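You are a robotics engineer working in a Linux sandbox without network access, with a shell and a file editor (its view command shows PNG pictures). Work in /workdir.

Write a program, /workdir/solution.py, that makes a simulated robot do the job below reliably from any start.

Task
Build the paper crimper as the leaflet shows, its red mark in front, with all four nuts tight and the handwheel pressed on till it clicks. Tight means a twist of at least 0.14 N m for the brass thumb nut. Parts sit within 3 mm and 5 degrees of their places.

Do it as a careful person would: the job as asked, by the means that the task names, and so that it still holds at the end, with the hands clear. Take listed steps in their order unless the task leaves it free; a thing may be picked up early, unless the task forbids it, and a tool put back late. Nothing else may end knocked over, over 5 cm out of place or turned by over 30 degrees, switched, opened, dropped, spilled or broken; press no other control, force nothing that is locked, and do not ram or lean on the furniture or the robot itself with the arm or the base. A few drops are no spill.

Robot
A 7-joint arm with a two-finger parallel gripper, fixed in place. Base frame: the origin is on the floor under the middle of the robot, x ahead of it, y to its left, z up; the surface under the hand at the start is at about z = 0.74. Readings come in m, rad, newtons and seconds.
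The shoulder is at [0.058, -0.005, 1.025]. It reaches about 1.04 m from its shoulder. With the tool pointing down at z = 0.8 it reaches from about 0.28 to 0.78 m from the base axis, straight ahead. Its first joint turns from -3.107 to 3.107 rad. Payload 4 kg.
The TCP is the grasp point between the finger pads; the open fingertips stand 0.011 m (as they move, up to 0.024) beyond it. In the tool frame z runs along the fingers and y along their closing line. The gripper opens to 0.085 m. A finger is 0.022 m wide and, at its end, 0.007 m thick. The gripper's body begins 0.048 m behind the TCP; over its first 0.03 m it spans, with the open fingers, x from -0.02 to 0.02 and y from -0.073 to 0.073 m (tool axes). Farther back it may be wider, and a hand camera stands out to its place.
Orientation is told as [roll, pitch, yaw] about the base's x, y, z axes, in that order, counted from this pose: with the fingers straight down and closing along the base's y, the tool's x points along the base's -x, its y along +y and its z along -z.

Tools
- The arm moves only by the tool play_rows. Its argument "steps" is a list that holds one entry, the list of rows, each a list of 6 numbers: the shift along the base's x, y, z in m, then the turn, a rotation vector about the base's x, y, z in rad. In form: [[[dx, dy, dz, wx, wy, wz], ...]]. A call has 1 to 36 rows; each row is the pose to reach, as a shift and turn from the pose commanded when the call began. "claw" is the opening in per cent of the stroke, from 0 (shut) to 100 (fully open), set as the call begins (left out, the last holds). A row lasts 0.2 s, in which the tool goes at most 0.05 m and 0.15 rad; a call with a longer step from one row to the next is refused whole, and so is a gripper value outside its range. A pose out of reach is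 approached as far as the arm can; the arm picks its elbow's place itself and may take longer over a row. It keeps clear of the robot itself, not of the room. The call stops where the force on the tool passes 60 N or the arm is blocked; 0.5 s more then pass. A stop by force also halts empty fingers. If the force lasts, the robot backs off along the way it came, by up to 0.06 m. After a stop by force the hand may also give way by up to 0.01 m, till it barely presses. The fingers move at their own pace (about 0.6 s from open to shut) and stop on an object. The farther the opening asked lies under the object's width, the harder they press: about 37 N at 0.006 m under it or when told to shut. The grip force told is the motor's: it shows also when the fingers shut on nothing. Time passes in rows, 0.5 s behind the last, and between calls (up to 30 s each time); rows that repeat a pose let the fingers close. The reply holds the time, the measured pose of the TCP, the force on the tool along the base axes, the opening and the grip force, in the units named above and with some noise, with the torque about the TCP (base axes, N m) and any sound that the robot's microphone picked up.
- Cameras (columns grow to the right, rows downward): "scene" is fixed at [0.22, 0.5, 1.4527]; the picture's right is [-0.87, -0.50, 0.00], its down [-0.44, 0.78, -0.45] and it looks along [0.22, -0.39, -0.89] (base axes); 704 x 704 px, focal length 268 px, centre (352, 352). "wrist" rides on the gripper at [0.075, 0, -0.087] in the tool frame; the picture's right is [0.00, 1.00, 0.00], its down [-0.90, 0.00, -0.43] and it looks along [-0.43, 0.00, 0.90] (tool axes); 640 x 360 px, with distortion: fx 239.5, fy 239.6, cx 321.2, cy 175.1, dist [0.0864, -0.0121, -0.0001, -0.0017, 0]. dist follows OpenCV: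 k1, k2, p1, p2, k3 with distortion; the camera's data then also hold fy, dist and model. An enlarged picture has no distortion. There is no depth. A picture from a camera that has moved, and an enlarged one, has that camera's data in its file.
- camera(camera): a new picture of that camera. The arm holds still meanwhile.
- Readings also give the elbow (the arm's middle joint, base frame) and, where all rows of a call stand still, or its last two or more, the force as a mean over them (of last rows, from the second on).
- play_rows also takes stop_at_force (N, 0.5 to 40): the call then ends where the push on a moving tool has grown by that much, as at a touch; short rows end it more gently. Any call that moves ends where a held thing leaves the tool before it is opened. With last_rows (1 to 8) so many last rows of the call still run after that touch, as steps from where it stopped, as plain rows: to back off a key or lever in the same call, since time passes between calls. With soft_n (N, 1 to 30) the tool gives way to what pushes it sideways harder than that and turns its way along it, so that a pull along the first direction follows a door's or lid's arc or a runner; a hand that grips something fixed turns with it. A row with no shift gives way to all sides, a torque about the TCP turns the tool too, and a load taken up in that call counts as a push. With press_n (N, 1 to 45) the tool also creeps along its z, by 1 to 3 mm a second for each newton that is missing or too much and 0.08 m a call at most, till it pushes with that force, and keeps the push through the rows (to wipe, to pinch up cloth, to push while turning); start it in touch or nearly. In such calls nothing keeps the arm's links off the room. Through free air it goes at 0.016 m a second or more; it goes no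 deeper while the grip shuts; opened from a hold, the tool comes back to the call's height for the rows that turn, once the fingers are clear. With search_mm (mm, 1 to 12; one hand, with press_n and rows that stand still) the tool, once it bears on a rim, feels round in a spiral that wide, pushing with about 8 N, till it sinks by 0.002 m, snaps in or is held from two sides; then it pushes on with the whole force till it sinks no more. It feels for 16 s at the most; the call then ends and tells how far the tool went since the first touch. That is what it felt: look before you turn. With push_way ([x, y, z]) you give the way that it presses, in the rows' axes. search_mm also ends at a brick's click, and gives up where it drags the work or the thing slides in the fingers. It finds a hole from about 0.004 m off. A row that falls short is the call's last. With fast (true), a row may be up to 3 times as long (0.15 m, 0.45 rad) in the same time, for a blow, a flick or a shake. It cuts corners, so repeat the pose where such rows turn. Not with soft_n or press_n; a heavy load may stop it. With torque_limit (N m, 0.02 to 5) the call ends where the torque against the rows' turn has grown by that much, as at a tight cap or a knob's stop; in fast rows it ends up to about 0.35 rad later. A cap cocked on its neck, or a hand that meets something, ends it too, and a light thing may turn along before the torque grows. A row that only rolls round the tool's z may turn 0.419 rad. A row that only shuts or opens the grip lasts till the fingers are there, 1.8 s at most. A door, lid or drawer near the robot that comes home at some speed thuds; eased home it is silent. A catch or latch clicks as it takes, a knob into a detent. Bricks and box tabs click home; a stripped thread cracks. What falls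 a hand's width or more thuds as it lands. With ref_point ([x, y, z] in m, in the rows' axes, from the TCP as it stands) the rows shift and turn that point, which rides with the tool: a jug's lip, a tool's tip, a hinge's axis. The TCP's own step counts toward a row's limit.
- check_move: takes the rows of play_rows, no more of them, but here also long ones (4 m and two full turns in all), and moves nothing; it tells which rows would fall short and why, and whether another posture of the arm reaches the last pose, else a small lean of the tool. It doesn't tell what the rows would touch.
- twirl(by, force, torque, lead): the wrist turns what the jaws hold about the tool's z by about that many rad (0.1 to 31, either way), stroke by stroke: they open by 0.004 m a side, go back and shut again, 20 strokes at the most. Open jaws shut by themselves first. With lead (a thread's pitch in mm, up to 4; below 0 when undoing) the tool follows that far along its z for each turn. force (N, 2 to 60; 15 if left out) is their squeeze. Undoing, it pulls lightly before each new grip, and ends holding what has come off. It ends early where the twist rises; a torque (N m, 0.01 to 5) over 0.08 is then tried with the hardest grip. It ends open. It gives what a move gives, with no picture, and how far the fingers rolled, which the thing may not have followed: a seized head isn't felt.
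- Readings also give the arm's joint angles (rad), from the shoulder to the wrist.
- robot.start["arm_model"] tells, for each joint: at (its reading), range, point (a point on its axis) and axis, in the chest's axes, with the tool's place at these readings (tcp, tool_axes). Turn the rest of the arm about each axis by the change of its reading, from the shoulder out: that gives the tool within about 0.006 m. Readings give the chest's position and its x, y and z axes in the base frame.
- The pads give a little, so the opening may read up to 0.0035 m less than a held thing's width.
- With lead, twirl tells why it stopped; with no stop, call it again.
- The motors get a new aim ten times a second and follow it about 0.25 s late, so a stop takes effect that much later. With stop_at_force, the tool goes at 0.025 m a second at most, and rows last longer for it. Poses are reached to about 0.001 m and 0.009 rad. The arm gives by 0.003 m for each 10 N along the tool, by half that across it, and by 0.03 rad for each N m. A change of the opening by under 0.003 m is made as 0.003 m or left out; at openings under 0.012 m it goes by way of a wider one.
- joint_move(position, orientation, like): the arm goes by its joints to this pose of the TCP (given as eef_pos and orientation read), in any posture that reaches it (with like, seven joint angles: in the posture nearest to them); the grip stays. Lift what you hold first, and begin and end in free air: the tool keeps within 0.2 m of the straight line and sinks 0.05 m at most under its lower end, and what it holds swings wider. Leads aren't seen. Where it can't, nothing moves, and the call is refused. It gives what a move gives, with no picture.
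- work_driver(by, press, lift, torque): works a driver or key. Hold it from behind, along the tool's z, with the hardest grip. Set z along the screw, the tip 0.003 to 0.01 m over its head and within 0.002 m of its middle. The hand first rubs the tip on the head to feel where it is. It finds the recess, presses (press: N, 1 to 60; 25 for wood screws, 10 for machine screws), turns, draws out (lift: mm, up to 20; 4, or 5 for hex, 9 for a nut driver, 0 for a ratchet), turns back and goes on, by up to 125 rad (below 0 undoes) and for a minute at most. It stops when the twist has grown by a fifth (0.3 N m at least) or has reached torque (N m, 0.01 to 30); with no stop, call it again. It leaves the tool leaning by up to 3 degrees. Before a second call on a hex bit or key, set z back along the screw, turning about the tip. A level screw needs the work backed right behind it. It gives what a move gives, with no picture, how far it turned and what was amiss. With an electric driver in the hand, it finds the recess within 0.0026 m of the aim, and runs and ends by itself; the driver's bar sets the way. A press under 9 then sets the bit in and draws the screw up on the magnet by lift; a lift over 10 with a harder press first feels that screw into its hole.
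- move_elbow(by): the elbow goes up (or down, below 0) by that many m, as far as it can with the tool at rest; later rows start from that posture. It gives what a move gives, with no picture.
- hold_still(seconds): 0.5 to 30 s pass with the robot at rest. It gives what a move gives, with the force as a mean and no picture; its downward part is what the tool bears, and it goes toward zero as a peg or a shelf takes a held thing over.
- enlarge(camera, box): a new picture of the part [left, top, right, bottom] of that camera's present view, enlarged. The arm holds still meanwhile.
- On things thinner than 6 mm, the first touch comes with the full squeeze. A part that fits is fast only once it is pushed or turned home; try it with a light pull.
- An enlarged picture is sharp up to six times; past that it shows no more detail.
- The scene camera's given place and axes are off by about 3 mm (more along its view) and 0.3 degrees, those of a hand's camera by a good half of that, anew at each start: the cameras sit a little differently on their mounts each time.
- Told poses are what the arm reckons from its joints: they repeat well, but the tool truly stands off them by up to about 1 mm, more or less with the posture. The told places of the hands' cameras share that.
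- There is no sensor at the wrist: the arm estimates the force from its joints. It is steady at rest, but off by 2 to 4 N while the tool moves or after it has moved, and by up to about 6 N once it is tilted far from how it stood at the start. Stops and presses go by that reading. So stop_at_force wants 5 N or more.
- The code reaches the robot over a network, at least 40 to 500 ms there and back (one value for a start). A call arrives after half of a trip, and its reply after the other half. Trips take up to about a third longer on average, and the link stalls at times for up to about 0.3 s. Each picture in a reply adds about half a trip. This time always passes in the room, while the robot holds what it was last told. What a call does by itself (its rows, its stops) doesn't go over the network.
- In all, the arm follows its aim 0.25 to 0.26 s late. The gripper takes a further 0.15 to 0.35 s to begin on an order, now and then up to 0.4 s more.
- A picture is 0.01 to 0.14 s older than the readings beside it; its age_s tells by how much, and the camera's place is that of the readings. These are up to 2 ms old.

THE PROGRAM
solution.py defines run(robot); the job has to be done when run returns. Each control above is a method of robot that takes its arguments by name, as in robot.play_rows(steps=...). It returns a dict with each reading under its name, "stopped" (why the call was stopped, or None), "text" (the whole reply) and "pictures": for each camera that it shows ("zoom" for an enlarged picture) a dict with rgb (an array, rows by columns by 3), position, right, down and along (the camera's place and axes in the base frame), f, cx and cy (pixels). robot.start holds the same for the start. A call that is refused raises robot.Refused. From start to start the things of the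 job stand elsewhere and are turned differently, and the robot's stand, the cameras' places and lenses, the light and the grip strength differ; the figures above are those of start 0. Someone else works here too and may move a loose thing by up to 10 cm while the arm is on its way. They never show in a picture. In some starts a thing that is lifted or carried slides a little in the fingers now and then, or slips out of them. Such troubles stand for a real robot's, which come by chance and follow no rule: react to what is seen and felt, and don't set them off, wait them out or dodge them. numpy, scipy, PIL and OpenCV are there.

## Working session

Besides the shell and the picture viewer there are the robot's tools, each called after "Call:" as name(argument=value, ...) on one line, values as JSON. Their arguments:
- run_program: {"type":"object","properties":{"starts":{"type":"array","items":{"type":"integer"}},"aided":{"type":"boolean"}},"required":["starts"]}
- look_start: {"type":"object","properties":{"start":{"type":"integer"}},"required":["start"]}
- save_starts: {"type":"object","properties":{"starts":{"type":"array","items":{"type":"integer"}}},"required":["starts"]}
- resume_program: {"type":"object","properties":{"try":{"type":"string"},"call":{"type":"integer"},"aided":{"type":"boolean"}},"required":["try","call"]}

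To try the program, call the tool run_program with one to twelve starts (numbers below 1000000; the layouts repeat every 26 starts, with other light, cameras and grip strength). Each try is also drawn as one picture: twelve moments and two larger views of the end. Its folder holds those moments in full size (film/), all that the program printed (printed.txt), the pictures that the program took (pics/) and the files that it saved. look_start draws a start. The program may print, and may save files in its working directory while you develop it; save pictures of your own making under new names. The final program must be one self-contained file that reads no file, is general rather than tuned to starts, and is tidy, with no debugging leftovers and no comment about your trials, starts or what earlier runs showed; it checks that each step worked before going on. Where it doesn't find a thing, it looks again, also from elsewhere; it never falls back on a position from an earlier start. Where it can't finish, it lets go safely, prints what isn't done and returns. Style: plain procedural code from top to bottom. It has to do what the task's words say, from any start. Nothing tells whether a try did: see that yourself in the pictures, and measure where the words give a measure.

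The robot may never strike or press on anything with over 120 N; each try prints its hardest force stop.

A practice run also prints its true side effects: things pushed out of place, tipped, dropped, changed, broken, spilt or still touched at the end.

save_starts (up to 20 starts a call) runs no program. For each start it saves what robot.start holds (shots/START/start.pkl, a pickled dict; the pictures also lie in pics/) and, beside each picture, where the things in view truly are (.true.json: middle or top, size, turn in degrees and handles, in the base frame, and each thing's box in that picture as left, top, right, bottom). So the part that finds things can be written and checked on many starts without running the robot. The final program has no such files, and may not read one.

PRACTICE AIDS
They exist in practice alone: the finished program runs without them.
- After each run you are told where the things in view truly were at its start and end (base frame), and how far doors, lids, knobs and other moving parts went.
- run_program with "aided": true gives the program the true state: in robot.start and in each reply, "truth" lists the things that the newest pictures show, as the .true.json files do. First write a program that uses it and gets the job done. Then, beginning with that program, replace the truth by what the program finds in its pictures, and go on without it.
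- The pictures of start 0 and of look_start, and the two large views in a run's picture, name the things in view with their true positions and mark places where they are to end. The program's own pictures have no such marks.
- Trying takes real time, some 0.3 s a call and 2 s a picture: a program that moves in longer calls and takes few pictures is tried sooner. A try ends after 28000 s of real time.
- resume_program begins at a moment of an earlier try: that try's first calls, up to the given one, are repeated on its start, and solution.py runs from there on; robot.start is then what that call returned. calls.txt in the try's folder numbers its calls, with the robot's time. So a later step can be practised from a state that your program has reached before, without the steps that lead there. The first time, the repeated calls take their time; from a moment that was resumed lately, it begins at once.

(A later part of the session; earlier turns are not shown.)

```bash
cd /workdir; cat src/d_arm.py src/e_look.py
```

```text
# ---------------------------------------------------------------- the arm
# The dict "cell" holds the robot, its latest readings and all that is known about the things.

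UPPER_ARM, FOREARM, WRIST_TO_TCP, STROKE = 420.8, 314.4, 309.5, 85
NEAREST, FARTHEST = 275, 728
DOWN = turn(Y, 180)

# A finger is given from the middle of its pad's front edge, the rest of the hand from the TCP.
FINGER = [box((-11, 0, -37.5), (11, 6.6, 0)), prism(7.5, [(6, -3), (13, -6), (32, -46), (6, -46)]),
          box((-19.5, 1, -80), (19.5, 32, -43))]
PALM = [box((-20, -64, -95), (20, 64, -47.5)), rod(46, -310, -78), box((40, -22, -115), (100, 22, -72)),
        box((30, -48, -180), (85, 48, -148)), box((-68, -20, -150), (-30, 20, -98))]
FINGER_SKIN = np.vstack([skin(solid, spacing) for solid, spacing in zip(FINGER, (3, 3, 6))])
PALM_SKIN = np.vstack([skin(solid, spacing) for solid, spacing in zip(PALM, (6, 14, 6, 10, 8))])


class Trouble(Exception):
    """A step has not gone as planned."""


def fingertip(width):
    """How far the fingertips stand beyond the TCP at an opening."""
    return np.sqrt(57.5 ** 2 - (width / 2 - 5.5) ** 2) - 33


def finger_poses(width):
    return [turn(Z, angle) @ shift(0, width / 2, fingertip(width)) for angle in (0, 180)]


@functools.lru_cache
def hand_points(width):
    """Points on the fingers, on the links that join them to the palm, and on the rest of the hand."""
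    joints = (width / 2 + 7.5, fingertip(width) - 45), (13, -78)
    link = skin(prism(19.5, [(y + dy, z + dz) for y, z in joints for dy, dz in 7 * spokes(Z, 8)[:, :2]]), 5)
    return np.vstack([apply(pose, FINGER_SKIN) for pose in finger_poses(width)] + [link, link * (1, -1, 1), PALM_SKIN])


def take_in(cell, reply):
    tool = shift(1000 * np.asarray(reply["eef_pos"]))
    tool[:3, :3] = Rotation.from_euler("xyz", reply["orientation"]).as_matrix()
    cell.update(tool=tool @ DOWN, width=1000 * reply["gripper_width"], force=np.asarray(reply["ft_force"]),
                last_joint=np.degrees(reply["joint angles"][-1]))
    cell["heard"] += [row for row in reply.get("text", "").splitlines() if row.startswith("heard")]
    return reply


def command(cell, name, **arguments):
    """Has the robot move; tells why it stopped short, if it did."""
    try:
        return take_in(cell, getattr(cell["robot"], name)(**arguments))["stopped"]
    except cell["robot"].Refused as refusal:
        raise Trouble(f"a move was refused: {refusal}")


def wrist_from_shoulder(cell, tool):
    return apply(tool, -WRIST_TO_TCP * Z) - cell["shoulder"]


def stance(cell, tool, winding=0):
    """Splits the tool's orientation into a heading and a lean (a rotation vector, rad).

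    Also gives how far the wrist is wound from the middle of its range, where the camera is on the
    side away from the robot; of all such angles the one nearest to the winding given.
    """
    spin = Rotation.from_matrix((tool @ DOWN)[:3, :3] @ np.diag([-1, -1, 1]))
    azimuth = heading(wrist_from_shoulder(cell, tool))
    winding += wrap(2 * heading(spin.as_quat()[[3, 2]]) - azimuth - winding)
    return azimuth + winding, (Rotation.from_euler("z", -azimuth - winding, degrees=True) * spin).as_rotvec(), winding


def tool_at(position, facing, lean=(0, 0, 0)):
    """The tool pointing down but for the lean, with its camera on the side that it faces."""
    return shift(position) @ turn(Z, facing) @ turn(np.degrees(lean), 1) @ OVERTURNED


def strain(cell, tool):
    """How awkward a pose is for the arm: about 0 if it is easy, infinite if it is out of reach."""
    out = wrist_from_shoulder(cell, tool)
    span = np.linalg.norm(out)
    if not NEAREST <= span <= FARTHEST:
        return np.inf
    rise = np.arcsin(out[2] / span) - np.arccos((span ** 2 + FOREARM ** 2 - UPPER_ARM ** 2) / (2 * span * FOREARM))
    forearm = (np.cos(rise) * unit(out * (1, 1, 0)) + np.sin(rise) * Z) @ tool[:3, :3]
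    bend, winding = angle_between(forearm, Z), max(abs(heading(forearm)), abs(stance(cell, tool)[2]))
    if not 15 < bend < 114 or winding > 165:
        return np.inf
    return (winding / 110) ** 4 + (max(0, span - 700, 305 - span) / 18) ** 2 + (max(0, 35 - bend) / 12) ** 2


def within_reach(cell, tool, pivot=None):
    """The tool leaned about the pivot (its fingertips, if none is given) as far as the arm's reach demands."""
    axis = unit(np.cross(wrist_from_shoulder(cell, tool), Z))
    pivot = apply(tool, 20 * Z) if pivot is None else pivot
    leaned, angle = tool, 0
    for _ in range(60):
        span = np.linalg.norm(wrist_from_shoulder(cell, leaned))
        excess = span - np.clip(span, NEAREST, FARTHEST)
        if excess == 0 or abs(angle) > 25:
            break
        angle += np.copysign(max(0.1, abs(excess) / 7), excess)
        leaned = shift(pivot) @ turn(axis, angle) @ shift(-pivot) @ tool
    return leaned


def reach_cost(cell, tool, most_lean):
    reached = within_reach(cell, tool)
    lean = angle_between(reached[:3, 2], tool[:3, 2])
    return strain(cell, reached) + 1.5 * lean if lean <= most_lean else np.inf


def leg(cell, start, end, pace=45.0):
    """Poses, one for each row, from start to end, turning the way that the wrist has room for."""
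    first = np.r_[start[:3, 3], np.hstack(stance(cell, start, cell["last_joint"])[:2])]
    last = np.r_[end[:3, 3], np.hstack(stance(cell, end)[:2])]
    if abs(wrap(last[3] - first[3])) < 12:
        last[3] = first[3] + wrap(last[3] - first[3])
    change = last - first
    swing = np.hypot(np.radians(change[3]), np.linalg.norm(change[4:]))
    count = int(max(np.linalg.norm(change[:3]) / pace, swing / 0.135)) + 1
    return [tool_at(at[:3], at[3], at[4:]) for at in np.linspace(first, last, count + 1)[1:]]


def play(cell, poses, opening=None, **options):
    """Takes the tool through the poses; tells why it stopped short, if it did."""
    if opening is not None:
        options["claw"] = float(np.clip(100 * opening / STROKE, 0, 100))
    start = cell["tool"]
    for first in range(0, len(poses), 36):
        rows = [(step_between(start, pose) / (1000, 1000, 1000, 1, 1, 1)).tolist() for pose in poses[first:first + 36]]
        stopped = command(cell, "play_rows", steps=[rows], **options)
        if stopped:
            return stopped
        start = poses[first:first + 36][-1]
    return None


def is_at(cell, goal, leeway=4):
    off = step_between(cell["tool"], goal)
    return np.linalg.norm(off[:3]) < leeway and np.linalg.norm(off[3:]) < 0.05


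def feel_to(cell, goal, pace, force, pivot=None):
    """Goes to the goal unless the hand meets that force; tells whether it went all the way."""
    poses = [within_reach(cell, pose, pivot) for pose in leg(cell, cell["tool"], goal, pace)]
    return not play(cell, poses, stop_at_force=force)


def set_opening(cell, opening):
    play(cell, [cell["tool"]], opening)


def holding(cell):
    return bool(cell["held"]) and -6 < cell["width"] - cell["held"]["width"] < 3


def held_pose(cell):
    return cell["tool"] @ cell["held"]["grip"]


def raised(cell, tool):
    """The tool lifted, if need be, till it and its load clear everything on the mat."""
    points = np.vstack([apply(pose, FINGER[0][0]) for pose in finger_poses(0) + finger_poses(STROKE)] + [corners_of(PALM)])
    if cell["held"]:
        points = np.vstack([points, corners_of(solids_of(cell["held"]["kind"], cell["held"]["grip"]))])
    return shift(max(0, cell["base"][2, 3] + STUD_TOP + 14 - apply(tool, points)[:, 2].min()) * Z) @ tool


def way_over(cell, goal):
    """Poses that lead up, across and to above the goal."""
    poses = [cell["tool"]]
    above = [within_reach(cell, raised(cell, pose)) for pose in (cell["tool"], goal)]
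    across = [within_reach(cell, raised(cell, pose)) for pose in leg(cell, *above, 40)]
    for pose in [above[0], above[0]] + across + [above[1]]:
        gap = step_between(poses[-1], pose)
        count = int(max(np.linalg.norm(gap[:3]) / 48, np.linalg.norm(gap[3:]) / 0.148)) + 1
        poses += [nudged(poses[-1], gap * (i + 1) / count) for i in range(count)]
    return poses[1:]


def travel(cell, goal, opening=None):
    """Goes up, across and, feeling its way, down to the goal."""
    for _ in range(3):
        poses = way_over(cell, goal)
        stopped = play(cell, poses, opening)
        if cell["held"] and not holding(cell):
            raise Trouble(f"the {cell['held']['kind']} slipped out of the fingers")
        if is_at(cell, poses[-1]):
            break
    else:
        raise Trouble(f"the hand did not get there ({stopped or 'out of reach'})")
    if poses[-1][2, 3] > goal[2, 3] + 1 and not feel_to(cell, goal, 5, 15) and not is_at(cell, goal):
        raise Trouble("something is in the hand's way")


def draw_back(cell):
    """Takes the open fingers off a part and the hand up."""
    feel_to(cell, cell["tool"] @ shift(-28 * Z), 5, 15)
    play(cell, leg(cell, cell["tool"], within_reach(cell, raised(cell, shift(15 * Z) @ cell["tool"])), 20))


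# ---------------------------------------------------------------- looking

ABOVE_FINGERS = [138, 0, 502, 205]
SURE = 0.45
STATIONS = [[(0, 135), (260, 135), (260, -60), (0, -60), (-260, -60), (-260, 135)],
            [(-380, 220), (-380, 30), (-130, 40), (130, 40), (380, 30), (330, 220)]]
PAD_CORNERS = [((11, 0, -5), (11, 0, -37.5)), ((11, 6.6, -5), (11, 6.6, -37.5)), ((-11, 0, -5), (-11, 0, -37.5)),
               ((11, 0, -37.5), (11, 6.6, -37.5)), ((11, 0, -37.5), (-11, 0, -37.5)), ((6, 0, 0), (-6, 0, 0))]


def crimper(cell, base=None):
    """The base and the parts that are on it so far."""
    base = cell["base"] if base is None else base
    return [dict(kind="base", pose=base)] + [dict(kind=step["kind"], pose=base @ step["pose"]) for step in cell["built"]]


def solids_in(things):
    return [solid for thing in things for solid in solids_of(thing["kind"], thing["pose"])]


def wrist_view(cell, frame):
    picture = cell["robot"].enlarge(camera="wrist", box=frame)["pictures"]["zoom"]
    cell["tool"] = camera_pose(picture) @ inverse(cell["mount"])
    fingers = [solid for pose in finger_poses(cell["width"]) for solid in placed(FINGER, cell["tool"] @ pose)]
    return dict(make_view(picture, cell["correction"], fingers), cast=cell["cast"], tool=cell["tool"])


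def view_of(cell, points, margin):
    """An enlarged wrist picture of the points and a margin round them."""
    pixels, depth = project(dict(cell["lens"], camera=cell["tool"] @ cell["mount"]), points)
    margin = margin * cell["lens"]["f"] / np.median(depth)
    low, high = np.clip([pixels.min(axis=0) - margin, pixels.max(axis=0) + margin], 0, (640, 320))
    size = np.array([16, 9]) * np.clip(((high - low) / (16, 9)).max(), 6.7, 36)
    corner = np.clip((low + high - size) / 2, 0, (640, 360) - size)
    return wrist_view(cell, [int(v) for v in np.r_[corner, corner + size]])


def viewpoint(cell, target, distance, facing, ray=(0, -0.29, 1)):
    """A pose from which the wrist camera sees the target along its ray, as steeply as the arm can."""
    aim = cell["mount"] @ shift(distance * unit(np.array(ray)))
    tools = [tool_at((0, 0, 0), facing, -np.radians(lean) * Y) for lean in (10, 20, 0, 30, -10, 40)]
    tools = [shift(target - (tool @ aim)[:3, 3]) @ tool for tool in tools]
    return within_reach(cell, min(tools, key=lambda tool: max(6, reach_cost(cell, tool, 25))))


def best_sighting(view, kind, ground, extent, pitch, slack, reaches):
    found = [(SAME, 0)]
    for _, guess in sightings(view, kind, SAME, 180, ground, extent, pitch, 3):
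        pose, match = fit([view], SHAPES[kind], guess, slack, reaches=reaches)
        found.append((pose, match * colour_match(view, kind, pose)))
    return max(found, key=lambda pair: pair[1])


def find_mat(cell, picture):
    """Finds the mat and the base roughly in the scene picture; tells whether both showed."""
    view = make_view(picture)
    view["cast"] = colour_cast(view["image"], "cream")
    reaches = (12, 8, 6, 4, 3, 2, 2)
    mat, match = best_sighting(view, "mat", shift(TABLE_HEIGHT * Z), (1200, 1200), 8, (20, 20, 2, 0.2, 0.2, 5), reaches)
    if match < 0.2:
        return False
    cell["mat"] = mat @ turn(Z, 0 if mat[:2, 1] @ mat[:2, 3] > 0 else 180) @ shift(MAT[2] / 2 * Z)
    cell["base"], match = best_sighting(view, "base", cell["mat"], MAT[:2] / 2 + 80, 3, (8, 8, 2, 0.2, 0.2, 5), reaches[2:])
    cell["leaflet"] = find_leaflet(view, cell["mat"])
    return match > 0.2


def find_leaflet(view, mat):
    """The place behind the mat at which the leaflet's outline shows best."""
    field = cv2.GaussianBlur(np.dstack(edge_field(view["image"], 0.5, 0.02)), (0, 0), 1.0)
    edges = SHAPES["leaflet"]["edges"]
    spots = np.array(list(itertools.product(range(-160, 200, 6), range(172, 330, 5), [-MAT[2]])))
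    found = []
    for angle in range(-16, 17, 2):
        points = apply(mat, apply(turn(Z, angle), edges[:, :3]) + spots[:, None])
        pixels = project(view, points)[0]
        along = project(view, points + edges[:, 3:6] @ (mat @ turn(Z, angle))[:3, :3].T)[0] - pixels
        double = 2 * np.arctan2(along[..., 1], along[..., 0])
        score = (sample(field, pixels) * np.dstack([np.cos(double), np.sin(double)])).sum(2).mean(1)
        found.append((score.max(), mat @ shift(spots[score.argmax()]) @ turn(Z, angle)))
    return max(found, key=lambda pair: pair[0])[1]


def pads_shape(width):
    """The edges of the finger pads that the wrist camera sees, in the tool's frame."""
    ends = np.add(PAD_CORNERS, (0, width / 2, fingertip(width)))
    return dict(edges=np.vstack([line(*(pair * (1, side, 1)), X, -side * Y, spacing=1.5) for pair in ends for side in (-1, 1)]),
                solids=[])


def solve_mount(cell, base_views, finger_view):
    """Corrects the wrist camera's place and the base's pose together; tells how well the base matches."""
    base, pads, tool, finger_view = cell["base"], pads_shape(cell["width"]), finger_view["tool"], dict(finger_view, screens=[])
    seen, _ = max((fit([finger_view], pads, tool, (3, 3, 3, 0.01, 0.01, 0.01), start=tool @ shift(offset), reaches=REACHES[3:])
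                   for offset in itertools.product((-3, 0, 3), (-3, 0, 3), range(-8, 9, 2))), key=lambda pair: pair[1])
    correction = shift((tool - seen)[:3, 3] @ finger_view["told"][:3, :3])
    prior = np.diag(np.r_[20, 20, 10, np.radians([0.1, 0.1, 10]), 1.5, 1.5, 3, np.radians([0.3, 0.3, 0.3])] ** -2.0)
    level = shift(base[:3, 3]) @ turn(Z, heading(base[:, 0]))
    for reach in (6, 6, 4) + REACHES + REACHES[-2:]:
        matrix, pull, weights = prior.copy(), prior @ np.r_[step_between(base, level), step_between(correction, SAME)], []
        for view, shape, pose, is_base in [(view, SHAPES["base"], base, 1) for view in base_views] + [(finger_view, pads, tool, 0)]:
            view["camera"] = view["told"] @ correction
            points, ways, gaps, weight = match_edges(view, shape, pose, reach if is_base else 0.4)
            told = view["told"][:3, :3]
            rows = np.c_[is_base * ways, is_base * np.cross(points - base[:3, 3], ways),
                         -ways @ told, -np.cross(points - view["camera"][:3, 3], ways) @ told]
            trust = weight / edge_noise(view, pose, max(reach, 1.5) if is_base else 0.3) ** 2
            matrix += rows.T @ (rows * trust[:, None])
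            pull += rows.T @ (trust * gaps)
            weights.append(weight)
        step = np.linalg.solve(matrix, pull)
        base, correction = nudged(base, step[:6]), nudged(correction, step[6:])
    cell.update(base=shift(base[:3, 3]) @ turn(Z, heading(base[:, 0])), correction=correction)
    return np.concatenate(weights[:len(base_views)]).mean()


def with_mark_in_front(views, base):
    """The base's pose, turned round if the red mark shows on its other side."""
    mark = np.array([[(x, -70, 0) for x in range(-25, 26, 5)]])

    def redness(pose):
        return np.mean([tint_of(sample(view["image"], project(view, apply(pose, mark))[0]))[..., 0] for view in views])

    return max((base, base @ turn(Z, 180)), key=redness)


def calibrate(cell, views, finger_view):
    slack = (8, 8, 5, 0.1, 0.1, 2)
    guesses = likely_poses(views[1], SHAPES["base"], cell["base"], slack, 30, turns=12)
    rough, _ = max((fit(views, SHAPES["base"], guess, slack, reaches=(6, 4, 3, 2, 1.5, 1.5)) for guess in guesses),
                   key=lambda pair: pair[1])
    cell["base"] = with_mark_in_front(views, rough)
    match = solve_mount(cell, views, finger_view)
    rise = cell["base"][2, 3] - PLATE[2] - cell["mat"][2, 3]
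    cell["mat"] = shift(rise * Z) @ shift(cell["mat"][:3, 3]) @ turn(Z, heading(cell["mat"][:, 0]))
    cell["leaflet"] = shift(rise * Z) @ cell["leaflet"]
    spots = np.array([[(x, y, 0) for x in range(-340, 341, 20) for y in range(-140, 141, 20)]])
    spots = apply(cell["mat"], spots[:, distances(apply(cell["mat"], spots[0]), solids_of("base", cell["base"])) > 20])
    colours = [sample(view["image"], pixels)[inside(view, pixels)] for view in views for pixels in [project(view, spots)[0]]]
    cell["cast"] = colour_cast(np.vstack(colours), "mat")
    return match > 0.45


def floor_under(cell, points):
    """The height of the plate, the mat or the table, whichever lies under each point."""
    height = np.full(np.shape(points)[:-1], cell["mat"][2, 3] - MAT[2])
    for frame, size in ((cell["mat"], MAT), (cell["base"], PLATE)):
        height = np.where((np.abs(apply(inverse(frame), points)[..., :2]) < size[:2] / 2).all(axis=-1), frame[2, 3], height)
    return height


def levelled(kind, pose):
    """The pose tipped into the nearest way in which the thing can lie on a level surface."""
    up = pose[2, :3]
    ups = [sign * axis for axis in (X, Y, Z) for sign in (-1, 1)]
    if "round" in SHAPES[kind]:
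        ups = [Z, -Z, unit(up * (1, 1, 0))]
    nearest = pose[:3, :3] @ max(ups, key=lambda axis: axis @ up)
    return nudged(pose, np.r_[0, 0, 0, unit(np.cross(nearest, Z)) * np.radians(angle_between(nearest, Z))])


def unspun(kind, pose):
    """A round thing that lies is spun about its axis till its x points down."""
    if "round" in SHAPES[kind] and abs(pose[2, 2]) < 0.9:
        return pose @ turn(Z, heading(-pose[2, :2]))
    return pose


def along_sight(view, pose, rise):
    """The pose shifted along the line of sight till it is that much higher."""
    ray = pose[:3, 3] - view["camera"][:3, 3]
    return shift(ray * rise / ray[2]) @ pose


def locate(cell, view, kind, guess, screens):
    """The thing as it shows at about the guess; lying level, unless a tilt matches clearly better."""
    shape = SHAPES[kind]
    free, _ = fit([view], shape, guess, (4, 4, 3, 10, 10, 8), screens=screens, reaches=REACHES[2:])
    level = resting(kind, levelled(kind, free), floor_under(cell, free[:3, 3]) + shape.get("perch", 0))
    level = along_sight(view, shift((free - level)[2, 3] * Z) @ level, (level - free)[2, 3])
    level, _ = fit([view], shape, level, (3, 3, 0.03, 0.01, 0.01, 5), screens=screens, reaches=REACHES[2:])
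    corners = corners_of(solids_of(kind, free))
    floor = floor_under(cell, corners)
    free = along_sight(view, free, max(0, np.median(floor) - corners[:, 2].min()) if np.ptp(floor) == 0 else 0)
    things = [dict(kind=kind, pose=unspun(kind, pose), score=evidence(view, kind, pose, screens)) for pose in (level, free)]
    return things[0] if things[0]["score"] > things[1]["score"] - (0.03 if np.ptp(floor) else 0.12) else things[1]


def overlap(a, b):
    """Whether two things seen would take up the same room."""
    if np.linalg.norm(a["pose"][:3, 3] - b["pose"][:3, 3]) > 230:
        return False
    for one, other in ((a, b), (b, a)):
        core = 0.7 * SHAPES[one["kind"]]["edges"][::3, :3] * np.array([[[0.0]], [[0.5]], [[1.0]]])
        if distances(apply(one["pose"], core.reshape(-1, 3)), solids_of(other["kind"], other["pose"])).min() < 0:
            return True
    return False


def identify(cell, view, kind, guess, span, screens, enough):
    """The thing as it shows within the span round the guess, with the evidence for it as its score."""
    shape = SHAPES[kind]
    best = locate(cell, view, kind, guess, screens)
    if best["score"] < enough or "ends differ" in shape:
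        slack, axes = ((0, 0, 0, 0, 0, 6), SAME) if "round" in shape else ((0, 0, 0, 20, 8, 4), guess)
        for pose, handicap in [(guess, 0), (guess @ OVERTURNED, 0.03)][:1 + ("ends differ" in shape)]:
            for start in likely_poses(view, shape, pose, slack, span, axes, screens, 12 if "round" in shape else 50):
                thing = locate(cell, view, kind, start, screens)
                best = thing if thing["score"] - handicap > best["score"] else best
    return best


def things_in(cell, views, wanted):
    """The loose things that the views show best, at most the wanted number of each kind."""
    taken, things = crimper(cell), []
    screens = solids_in(taken)
    for kind, count in wanted.items():
        found = []
        for rest, period in SHAPES[kind]["rests"]:
            guesses = [(score, guess, view) for view in views for score, guess in
                       sightings(view, kind, rest, period, cell["mat"], MAT[:2] / 2 + 170, SHAPES[kind]["pitch"])]
            for _, guess, view in sorted(guesses, key=lambda entry: -entry[0])[:4 * count + 4]:
                guess = along_sight(view, guess, floor_under(cell, guess[:3, 3]) - cell["mat"][2, 3])
                sure = [thing for thing in found if thing["score"] > SURE]
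                if any(overlap(dict(kind=kind, pose=guess), other) for other in taken + things + sure):
                    continue
                if len(sure) < count and colour_match(view, kind, guess, screens) > 0.3:
                    thing = identify(cell, view, kind, guess, 20 if "roller" in kind else 10, screens, 0.65)
                    pixels = project(view, apply(thing["pose"], SHAPES[kind]["edges"][:, :3]))[0]
                    thing["score"] *= inside(view, pixels).mean()
                    rivals = [other for other in found if overlap(thing, other)]
                    if (thing["score"] > max([0.3] + [rival["score"] for rival in rivals])
                            and not any(overlap(thing, other) for other in taken + things)):
                        found = [other for other in found if not overlap(thing, other)] + [thing]
            if sum(thing["score"] > SURE for thing in found) >= count:
                break
        things += sorted(found, key=lambda thing: -thing["score"])[:count]
    return things


def get_bearings(cell, sweep):
    """Finds the mat, the leaflet and the base, and the wrist camera's true place on the hand.

    The arm is first swung aside by the sweep, if it may hide them.
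    """
    if sweep:
        play(cell, [turn(Z, angle) @ cell["tool"] for angle in np.linspace(0, sweep, 30)])
    if not find_mat(cell, cell["robot"].camera(camera="scene")["pictures"]["scene"]):
        raise Trouble("the mat and the base were not found")
    middle, side, views = cell["base"][:3, 3], np.copysign(1, cell["last_joint"]), []
    for angle, distance in ((80, 285), (0, 250), (-80, 285)):
        travel(cell, viewpoint(cell, middle, distance, heading(middle) + side * angle), STROKE)
        views.append(wrist_view(cell, ABOVE_FINGERS))
    travel(cell, viewpoint(cell, middle, 270, heading(middle), (0, 0.2, 1)), 40)
    pads = np.vstack([apply(cell["tool"] @ pose, FINGER[0][0]) for pose in finger_poses(cell["width"])])
    if not calibrate(cell, views, view_of(cell, pads, 4)):
        raise Trouble("the base was not found")


def find_base(cell):
    """Finds the base afresh, wherever nearby it may have been pushed."""
    for distance in (360, 300, 300):
        before, views, found = cell["base"], [], []
        for angle in (-50, 50):
            travel(cell, viewpoint(cell, before[:3, 3], distance, heading(before[:, 3]) + angle))
            views.append(wrist_view(cell, ABOVE_FINGERS))
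            if cell["held"]:
                views[-1]["screens"] += solids_of(cell["held"]["kind"], cell["tool"] @ cell["held"]["grip"])
        guesses = [pose for view in views for _, pose in sightings(view, "base", SAME, 180, cell["mat"], MAT[:2] / 2 + 120, 2.5, 3)]
        for guess in [before] + guesses:
            guess = guess @ turn(Z, 0 if guess[:, 0] @ before[:, 0] > 0 else 180)
            for slack, reaches in (((8, 8, 0.1, 0.01, 0.01, 3), (8, 6, 4, 3)), ((2, 2, 0.1, 0.01, 0.01, 1), REACHES[2:-2])):
                guess, match = fit(views, SHAPES["base"], guess, slack, screens=solids_in(crimper(cell, guess)[1:]), reaches=reaches)
            found.append((match, guess))
        match, cell["base"] = max(found, key=lambda pair: pair[0])
        for view in views: show(view, "refind", [("base", cell["base"])], solids_in(crimper(cell)[1:]), f"{match:.2f} {[round(m, 2) for m, _ in found]} change {step_between(before, cell['base'])}")  # DEV
        if match > 0.27 and np.linalg.norm((cell["base"] - before)[:3, 3]) < 15:
            return
    raise Trouble("the base was not found again")


def holders_of(thing):
    """The cradles of a roller or the chocks of the wheel, as they stand at the start."""
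    if "roller" in thing["kind"]:
        boxes = [box((0, -13, z - 6), (17, 13, z + 6)) for z in (-73, 73)]
    elif thing["kind"] == "handwheel":
        boxes = [box((13, y - 5, -9), (25, y + 5, 9)) for y in (-25, 25)]
    else:
        boxes = []
    return placed(boxes, thing["pose"])


def survey(cell):
    """Looks all over the mat and round it, and from further off too while a part is missing."""
    wanted = {kind: count - sum(step["kind"] == kind for step in cell["built"]) for kind, count in KIT.items()}
    wanted = {kind: count for kind, count in wanted.items() if count}
    views = []
    for stations in STATIONS:
        for x, y in stations:
            travel(cell, viewpoint(cell, apply(cell["mat"], (x, y, 0)), 350, heading(cell["mat"][:, 1])), STROKE)
            views.append(wrist_view(cell, ABOVE_FINGERS))
        mat, match = fit(views, SHAPES["mat"], cell["mat"] @ shift(-MAT[2] / 2 * Z), (6, 6, 0.01, 0.001, 0.001, 1),
                         reaches=(10, 8, 6, 4, 3, 2, 1.5, 1))
        if match > 0.3:
            cell["mat"] = mat @ shift(MAT[2] / 2 * Z)
        cell["loose"] = things_in(cell, views, wanted)
        if sum(thing["score"] > 0.35 for thing in cell["loose"]) == sum(wanted.values()):
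            break
    if cell["holders"] is None:
        cell["holders"] = [solid for thing in cell["loose"] for solid in holders_of(thing)]
```

```bash
cd /workdir; cat src/f_plan.py src/g_pick.py
```

```text
# ---------------------------------------------------------------- the leaflet's steps
# entry: how far before its place a part first meets the crimper. way: how it goes on from there.
# catch: over what distance it may then catch. thread: how much of the way it has to be screwed.
# anchor: the part that it goes onto, if not the base.

def step_for(name, kind, pose, entry, **more):
    return dict(dict(name=name, kind=kind, pose=pose, entry=entry, way=-Z, catch=5, thread=0, anchor=None), **more)


SIDES = {"left": -1, "right": 1}
ENDS = {"front": -1, "rear": 1}
FRONT_TABLE = step_for("front feed table", "feed table", shift(0, -44, 20.5), PIN_TOP)
GOLD_ROLLER = step_for("gold roller", "gold roller", shift(0, 0, 58.5) @ ON_END, 21)
STEPS = [
    *(step_for(f"lower {side} block", "bearing block", shift(75 * x, 0, 16) @ turn(Z, 90), 86, catch=18)
      for side, x in SIDES.items()),
    step_for("silver roller", "silver roller", shift(0, 0, 26.5) @ ON_END, 21),
    FRONT_TABLE,
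    step_for("rear feed table", "feed table", shift(0, 44, 20.5), PIN_TOP),
    *(step_for(f"upper {side} block", "bearing block", shift(75 * x, 0, 48) @ turn(Z, 90), 54, catch=18)
      for side, x in SIDES.items()),
    GOLD_ROLLER,
    *(step_for(f"{side} cap", "bearing cap", shift(75 * x, 0, 68) @ turn(Z, 90), 22, catch=18)
      for side, x in SIDES.items()),
    *(step_for(f"{end} {side} nut", "thumb nut", shift(75 * x, 24 * y, 77.5), 14, thread=6)
      for side, x in SIDES.items() for end, y in ENDS.items()),
    step_for("handwheel", "handwheel", shift(105, 0, 58.5) @ ON_END, 14, way=-X, anchor=GOLD_ROLLER),
    *(step_for(f"{side} peg", "guide peg", shift(42 * x, -44, 48), 12, anchor=FRONT_TABLE) for side, x in SIDES.items()),
]


# ---------------------------------------------------------------- choosing a grasp
# A hold: the turns about the part's z from closing along its y, the width, half the size of what
# the pads touch, the points aimed at, how far the fingertips go past them, and a cost.

STEEPEST = 62
ALL_ROUND = range(0, 360, 15)
MIDDLE = [(0, 0, 0)]
HOLDS = {
    "bearing block": [((0, 180), 16, (35, 16), MIDDLE, (0, -5), 0),
                      ((90, 270), 70, (8, 16), [(0, 0, 0), (0, 0, 8)], (5, 2, -1), 1.5)],
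    "bearing cap": [((90, 270), 70, (8, 4), MIDDLE, (2.5, 1, 0, -1, -2, -3.5, -5), 0),
                    ((0, 180), 16, (35, 4), [(0, 0, 0), (-27, 0, 0), (27, 0, 0)], (2.5, 1, -1, -3), 1.5)],
    "feed table": [((0, 180), 40, (58, 20.5), MIDDLE, (-6, -11, -13.5), 0)],
    "silver roller": [(ALL_ROUND, 31, (0, 66), MIDDLE, (8, 5), 0)],
    "gold roller": [(ALL_ROUND, 31, (0, 66), MIDDLE, (8, 5), 0)],
    "thumb nut": [(ALL_ROUND, 22, (0, 5.5), MIDDLE, (2.5, 0, -2.5), 0)],
    "handwheel": [(ALL_ROUND, 50, (0, 7), MIDDLE, (8, 5, 2), 0)],
    "guide peg": [(ALL_ROUND, 14, (0, 7), [(0, 0, 0), (0, 0, 3)], (4.5, 2, 0), 0),
                  (ALL_ROUND, 14, (0, 7), [(0, 0, -6)], (0, -1.5, -3), 1)],
}


@functools.lru_cache
def grasps(kind):
    """Every way to hold a part: the tool's pose in the part's frame, the width, and a cost."""
    found = []
    for angles, width, (x, z), aims, pasts, cost in HOLDS[kind]:
        face = np.array(list(itertools.product(np.linspace(-x, x, 15), [0], np.linspace(-z, z, 15))))
        spins = [turn(Z, angle) for angle in angles]
        for aim, past, lean in itertools.product(aims, pasts, range(0, 360, 5)):
            tool = shift(aim) @ turn(Y, lean) @ OVERTURNED @ shift((past - fingertip(width)) * Z)
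            touched = apply(inverse(tool), face)
            bite = min(16, fingertip(width) - touched[np.abs(touched[:, 0]) < 10, 2].min())
            if bite > 3.5:
                found += [dict(grasp=spin @ tool, width=width, cost=cost + 12 / bite) for spin in spins]
    return found


def alike_poses(kind, pose):
    """The poses in which the part would look the same."""
    spins = [turn(Z, angle) for angle in (ALL_ROUND if "round" in SHAPES[kind] else (0, 180))]
    flips = [SAME] if kind == "bearing block" or "ends differ" in SHAPES[kind] else [SAME, OVERTURNED]
    return [pose @ flip @ spin for flip in flips for spin in spins]


def obstacles(cell, but=None):
    leaflet = [(corners, planes - (0, 0, 0, 10)) for corners, planes in solids_of("leaflet", cell["leaflet"])]
    return solids_in(crimper(cell) + [thing for thing in cell["loose"] if thing is not but]) + cell["holders"] + leaflet


def room_cost(cell, tool, width, gaps, solids, least):
    """How cramped the hand is at the pose, with the best of the gaps beside the part; and that gap."""
    tool = within_reach(cell, tool)
    shut = apply(tool, hand_points(width))
    options = [(np.inf, None)]
    for gap in gaps:
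        points = np.vstack([shut, apply(tool, hand_points(min(STROKE, width + gap)))])
        low = points[points[:, 2] < cell["base"][2, 3] + 2]
        if (low[:, 2] - floor_under(cell, low) < 1).any():
            continue
        points = np.vstack([points, points[points[:, 2] < cell["base"][2, 3] + STUD_TOP] + 12 * Z])
        room = distances(points, solids, 10.0).min()
        if room > least:
            options.append((6 / (room + 1 - least) + 6 / gap, gap))
        if room == 10:
            break
    return min(options, key=lambda option: option[0])


def near(solids, point):
    return [solid for solid in solids if distances(point[None], [solid], 250.0)[0] < 250]


def tilt_cost(tools):
    tilt = np.degrees(np.arccos(np.clip(-tools[..., 2, 2], -1, 1)))
    return np.where(tilt <= STEEPEST, (tilt / 22) ** 2 + tilt / 30, np.inf)


def best_goal(cell, option, goals, solids, known):
    """Of the goals the one to which a part so held is best brought: the cost, the goal, the gap to let go."""
    best = np.inf, None, None
    tools = np.array(goals) @ option["grasp"]
    for goal, tool, cost in zip(goals, tools, tilt_cost(tools)):
        if cost < best[0]:
            facts = known.setdefault((tool.round(2) + 0.0).tobytes(), {})
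            if "reach" not in facts:
                facts["reach"] = reach_cost(cell, tool, 3)
            if cost + facts["reach"] + 2 < best[0]:
                if "room" not in facts:
                    facts["room"], facts["gap"] = room_cost(cell, tool, option["width"], (8, 4), solids, 0.2)
                best = min(best, (cost + facts["reach"] + facts["room"], goal, facts["gap"]), key=lambda entry: entry[0])
    return best


def clear_of_floor(cell, tools, widths):
    """For which of the tool's poses the corners of the fingertips stay off the floor."""
    clear = np.ones(len(tools), bool)
    for x, y in itertools.product((-11, 11), (-0.5, 0.5)):
        corners = np.einsum("nij,nj->ni", tools[:, :3], np.c_[0 * widths + x, y * widths, fingertip(widths), 0 * widths + 1])
        clear &= corners[:, 2] > floor_under(cell, corners)
    return clear


def plan_for(cell, thing, start, goals, most_lean, limit=40):
    """A good way to take the thing from the start to one of the goals; None if all cost over the limit."""
    solids = obstacles(cell, thing)
    here, there = near(solids, start[:3, 3]), near(solids, goals[0][:3, 3])
    options = grasps(thing["kind"])
    tools, widths, costs = (np.array([option[key] for option in options]) for key in ("grasp", "width", "cost"))
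    least_after = np.min([tilt_cost(goal @ tools) for goal in goals], axis=0)
    least_before = np.where(clear_of_floor(cell, start @ tools, widths), tilt_cost(start @ tools) + costs, np.inf)
    best, known = None, {}
    for rank, i in enumerate(np.argsort(least_before + least_after)):
        if least_before[i] + least_after[i] + 3 + (rank / 300 if best else 0) >= limit:
            break
        before = least_before[i] + reach_cost(cell, start @ tools[i], most_lean)
        if before + least_after[i] + 2.5 < limit:
            after, goal, release = best_goal(cell, options[i], goals, there, known)
            if before + after + 1.2 < limit:
                cost, gap = room_cost(cell, start @ tools[i], options[i]["width"], (14, 7), here, 1.0)
                if before + after + cost < limit:
                    limit = before + after + cost
                    best = dict(options[i], thing=thing, cost=limit, goal=goal, gap=gap, release=release)
    return best


def free_spot(cell, thing):
    """A place where the mat is clear and handy."""
    spots = apply(cell["mat"], list(itertools.product(range(-290, 291, 10), range(-90, 91, 10), [6])))
    room = distances(spots, obstacles(cell, thing), 120.0)
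    return spots[np.argmax(room - 0.2 * np.abs(np.linalg.norm(spots[:, :2], axis=1) - 540))]


def by_way_of_mat(cell, thing, seats, limit):
    """A way to set the thing down so that it can be taken to a seat from there for less than the limit.

    One that leans on something may be set down as it leans, to settle by itself.
    """
    kind, spot, height = thing["kind"], shift(free_spot(cell, thing)), cell["mat"][2, 3]
    for rest, period in SHAPES[kind]["rests"][:2] + [(shift(-thing["pose"][:3, 3]) @ thing["pose"], 360)]:
        stops = [alike_poses(kind, resting(kind, spot @ turn(Z, angle) @ rest, height)) for angle in range(0, period, 30)]
        while stops:
            plan = plan_for(cell, thing, thing["pose"], sum(stops, []), 14, 50)
            if not plan:
                break
            if plan_for(cell, thing, resting(kind, levelled(kind, plan["goal"]), height), seats, 3, limit):
                return plan
            stops = [poses for poses in stops if not any(pose is plan["goal"] for pose in poses)]
    return None


def choose_plan(cell, step, thing):
    """How to get the thing onto the crimper: at once, or by first setting it down nearby."""
    seats = alike_poses(step["kind"], shift(step["thread"] * Z) @ cell["base"] @ step["pose"])
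    direct = plan_for(cell, thing, thing["pose"], seats, 3)
    detour = None
    if not direct or direct["cost"] > 18:
        detour = by_way_of_mat(cell, thing, seats, direct["cost"] - 8 if direct else 36)
    return dict(detour or direct, direct=not detour) if detour or direct else None


# ---------------------------------------------------------------- picking up and setting down

SQUEEZE = 8


def look_closely(cell, thing, span):
    """Measures a loose thing from where the hand is; it may have toppled since it was last seen."""
    kind, screens = thing["kind"], solids_in(crimper(cell) + [other for other in cell["loose"] if other is not thing])
    view = view_of(cell, corners_of(solids_of(kind, thing["pose"])), span + 4)
    seen = identify(cell, view, kind, thing["pose"], span, screens, 0.7)
    if seen["score"] < 0.5:
        nearby = [other for other in things_in(cell, [view], {kind: 1}) if np.linalg.norm((other["pose"] - thing["pose"])[:3, 3]) < 25]
        seen = max([seen] + nearby, key=lambda other: other["score"] + 0.1 * (other is seen))
    show(view, "look", [(seen["kind"], seen["pose"])], screens, f"{seen['score']:.2f} moved {step_between(thing['pose'], seen['pose'])[:3]}")  # DEV
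    if seen["score"] < 0.27:
        raise Trouble(f"the {kind} is not where it was")
    thing.update(seen)


def between_pads(kind, grip):
    """A part's pose in the hand once the pads have squared it up and centred it."""
    across = grip[1, :3]
    if "round" in SHAPES[kind]:
        square = unit(across * (1, 1, 0))
    else:
        square = np.round(across)
    square = grip[:3, :3] @ square
    return nudged(grip, np.r_[0, -grip[1, 3], 0, np.cross(square, Y)])


def pick_up(cell, plan):
    """Takes the plan's thing; gives False, with the hand above it, if it no longer lies as planned."""
    thing, width, planned = plan["thing"], plan["width"], plan["thing"]["pose"]
    opening = min(STROKE, width + plan["gap"])
    grasp = within_reach(cell, planned @ plan["grasp"])
    top = corners_of(solids_of(thing["kind"], planned))[:, 2].max()
    back = (top + 22 - apply(grasp, fingertip(opening) * Z)[2]) / -grasp[2, 2]
    travel(cell, within_reach(cell, grasp @ shift(-back * Z)), opening)
    look_closely(cell, thing, 6)
    change = step_between(planned, thing["pose"])
    if "round" in SHAPES[thing["kind"]]:
        change[3:] = unit(np.cross(planned[:3, 2], thing["pose"][:3, 2])) * np.radians(angle_between(planned[:3, 2], thing["pose"][:3, 2]))
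    if np.linalg.norm(change[:3]) > 4 or np.linalg.norm(change[3:]) > 0.2:
        return False
    thing["pose"] = nudged(planned, change)
    grasp = within_reach(cell, thing["pose"] @ plan["grasp"])
    for left, pace in ((back - 16, 5), (4, 4), (0, 2)):
        if not feel_to(cell, grasp @ shift(-left * Z), pace, 10) and not is_at(cell, grasp, 2.5):
            raise Trouble(f"the fingers met something on the way to the {thing['kind']}")
    grip = between_pads(thing["kind"], inverse(cell["tool"]) @ thing["pose"])
    set_opening(cell, width - SQUEEZE)
    cell["held"] = dict(kind=thing["kind"], grip=grip, width=width, origin=thing["pose"])
    if not holding(cell):
        raise Trouble(f"the fingers missed the {thing['kind']}")
    cell["loose"] = [other for other in cell["loose"] if other is not thing]
    if not feel_to(cell, shift(thing.get("way out", 15 * Z)) @ cell["tool"], 5, 20):
        raise Trouble(f"the {thing['kind']} did not come free")
    return True


def measure_grip(cell):
    """Looks at the part in the hand and tells how surely it showed; a slide is believed the less, the longer."""
    kind = cell["held"]["kind"]
    if not holding(cell):
        raise Trouble(f"the {kind} slipped out of the fingers")
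    view = view_of(cell, corners_of(solids_of(kind, held_pose(cell))), 12)
    shape, tool, guess, slack = SHAPES[kind], cell["tool"], held_pose(cell), (3, 0.2, 3, 0.3, 10, 0.3)
    poses = [fit([view], shape, guess, (0.6, 0.2, 0.3, 0.3, 1, 0.3), tool, reaches=REACHES[4:])[0]]
    for start in [guess] + likely_poses(view, shape, guess, slack, 10, tool, turns=24):
        poses.append(fit([view], shape, guess, slack, tool, start=start, reaches=REACHES[1:])[0])
    slides = [np.linalg.norm(step_between(guess, pose) * (1, 1, 1, 20, 20, 20)) for pose in poses]
    scores = [evidence(view, kind, pose) - 0.07 * np.sqrt(min(slide, 5)) for pose, slide in zip(poses, slides)]
    pose = poses[np.argmax(scores)]
    show(view, "grip", [(kind, pose)], (), f"{max(scores):.2f} #{np.argmax(scores)} change {step_between(cell['held']['grip'], inverse(tool) @ pose) * (1, 1, 1, 57.3, 57.3, 57.3)}")  # DEV
    cell["held"]["grip"] = inverse(tool) @ pose
    return max(scores)


def let_go(cell, gap):
    """Opens the fingers by the gap and draws them back off the part."""
    part = dict(kind=cell["held"]["kind"], pose=held_pose(cell), score=1.0)
    set_opening(cell, cell["held"]["width"] + gap)
    cell["held"] = None
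    draw_back(cell)
    return part


def set_down(cell, goal):
    travel(cell, within_reach(cell, shift(20 * Z) @ goal @ inverse(cell["held"]["grip"])))
    measure_grip(cell)
    tool = goal @ inverse(cell["held"]["grip"])
    if feel_to(cell, shift(3 * Z) @ tool, 5, 8):
        feel_to(cell, shift(-1 * Z) @ tool, 1, 5)
    cell["loose"].append(let_go(cell, 10))


def roominess(cell, thing):
    return distances(apply(thing["pose"], SHAPES[thing["kind"]]["edges"][::4, :3]), obstacles(cell, thing)).min()


def fetch(cell, step, things):
    """Picks up one of the things, held so that it can be put on; gives the plan for that."""
    for thing in sorted(things, key=lambda thing: -roominess(cell, thing) - 50 * (thing["score"] > SURE)):
        for _ in range(6):
            spot = thing["pose"][:3, 3]
            travel(cell, raised(cell, viewpoint(cell, spot, 200, heading(spot), (0, -0.15, 1))), STROKE)
            look_closely(cell, thing, 10)
            plan = choose_plan(cell, step, thing)
            log("plan", plan and {k: v for k, v in plan.items() if k in ("width", "cost", "gap", "release", "direct")})  # DEV
            if not plan:
                break
            if pick_up(cell, plan):
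                if plan["direct"]:
                    return plan
                set_down(cell, plan["goal"])
                thing = cell["loose"][-1]
    raise Trouble(f"no {step['kind']} was found that the hand can take")
```

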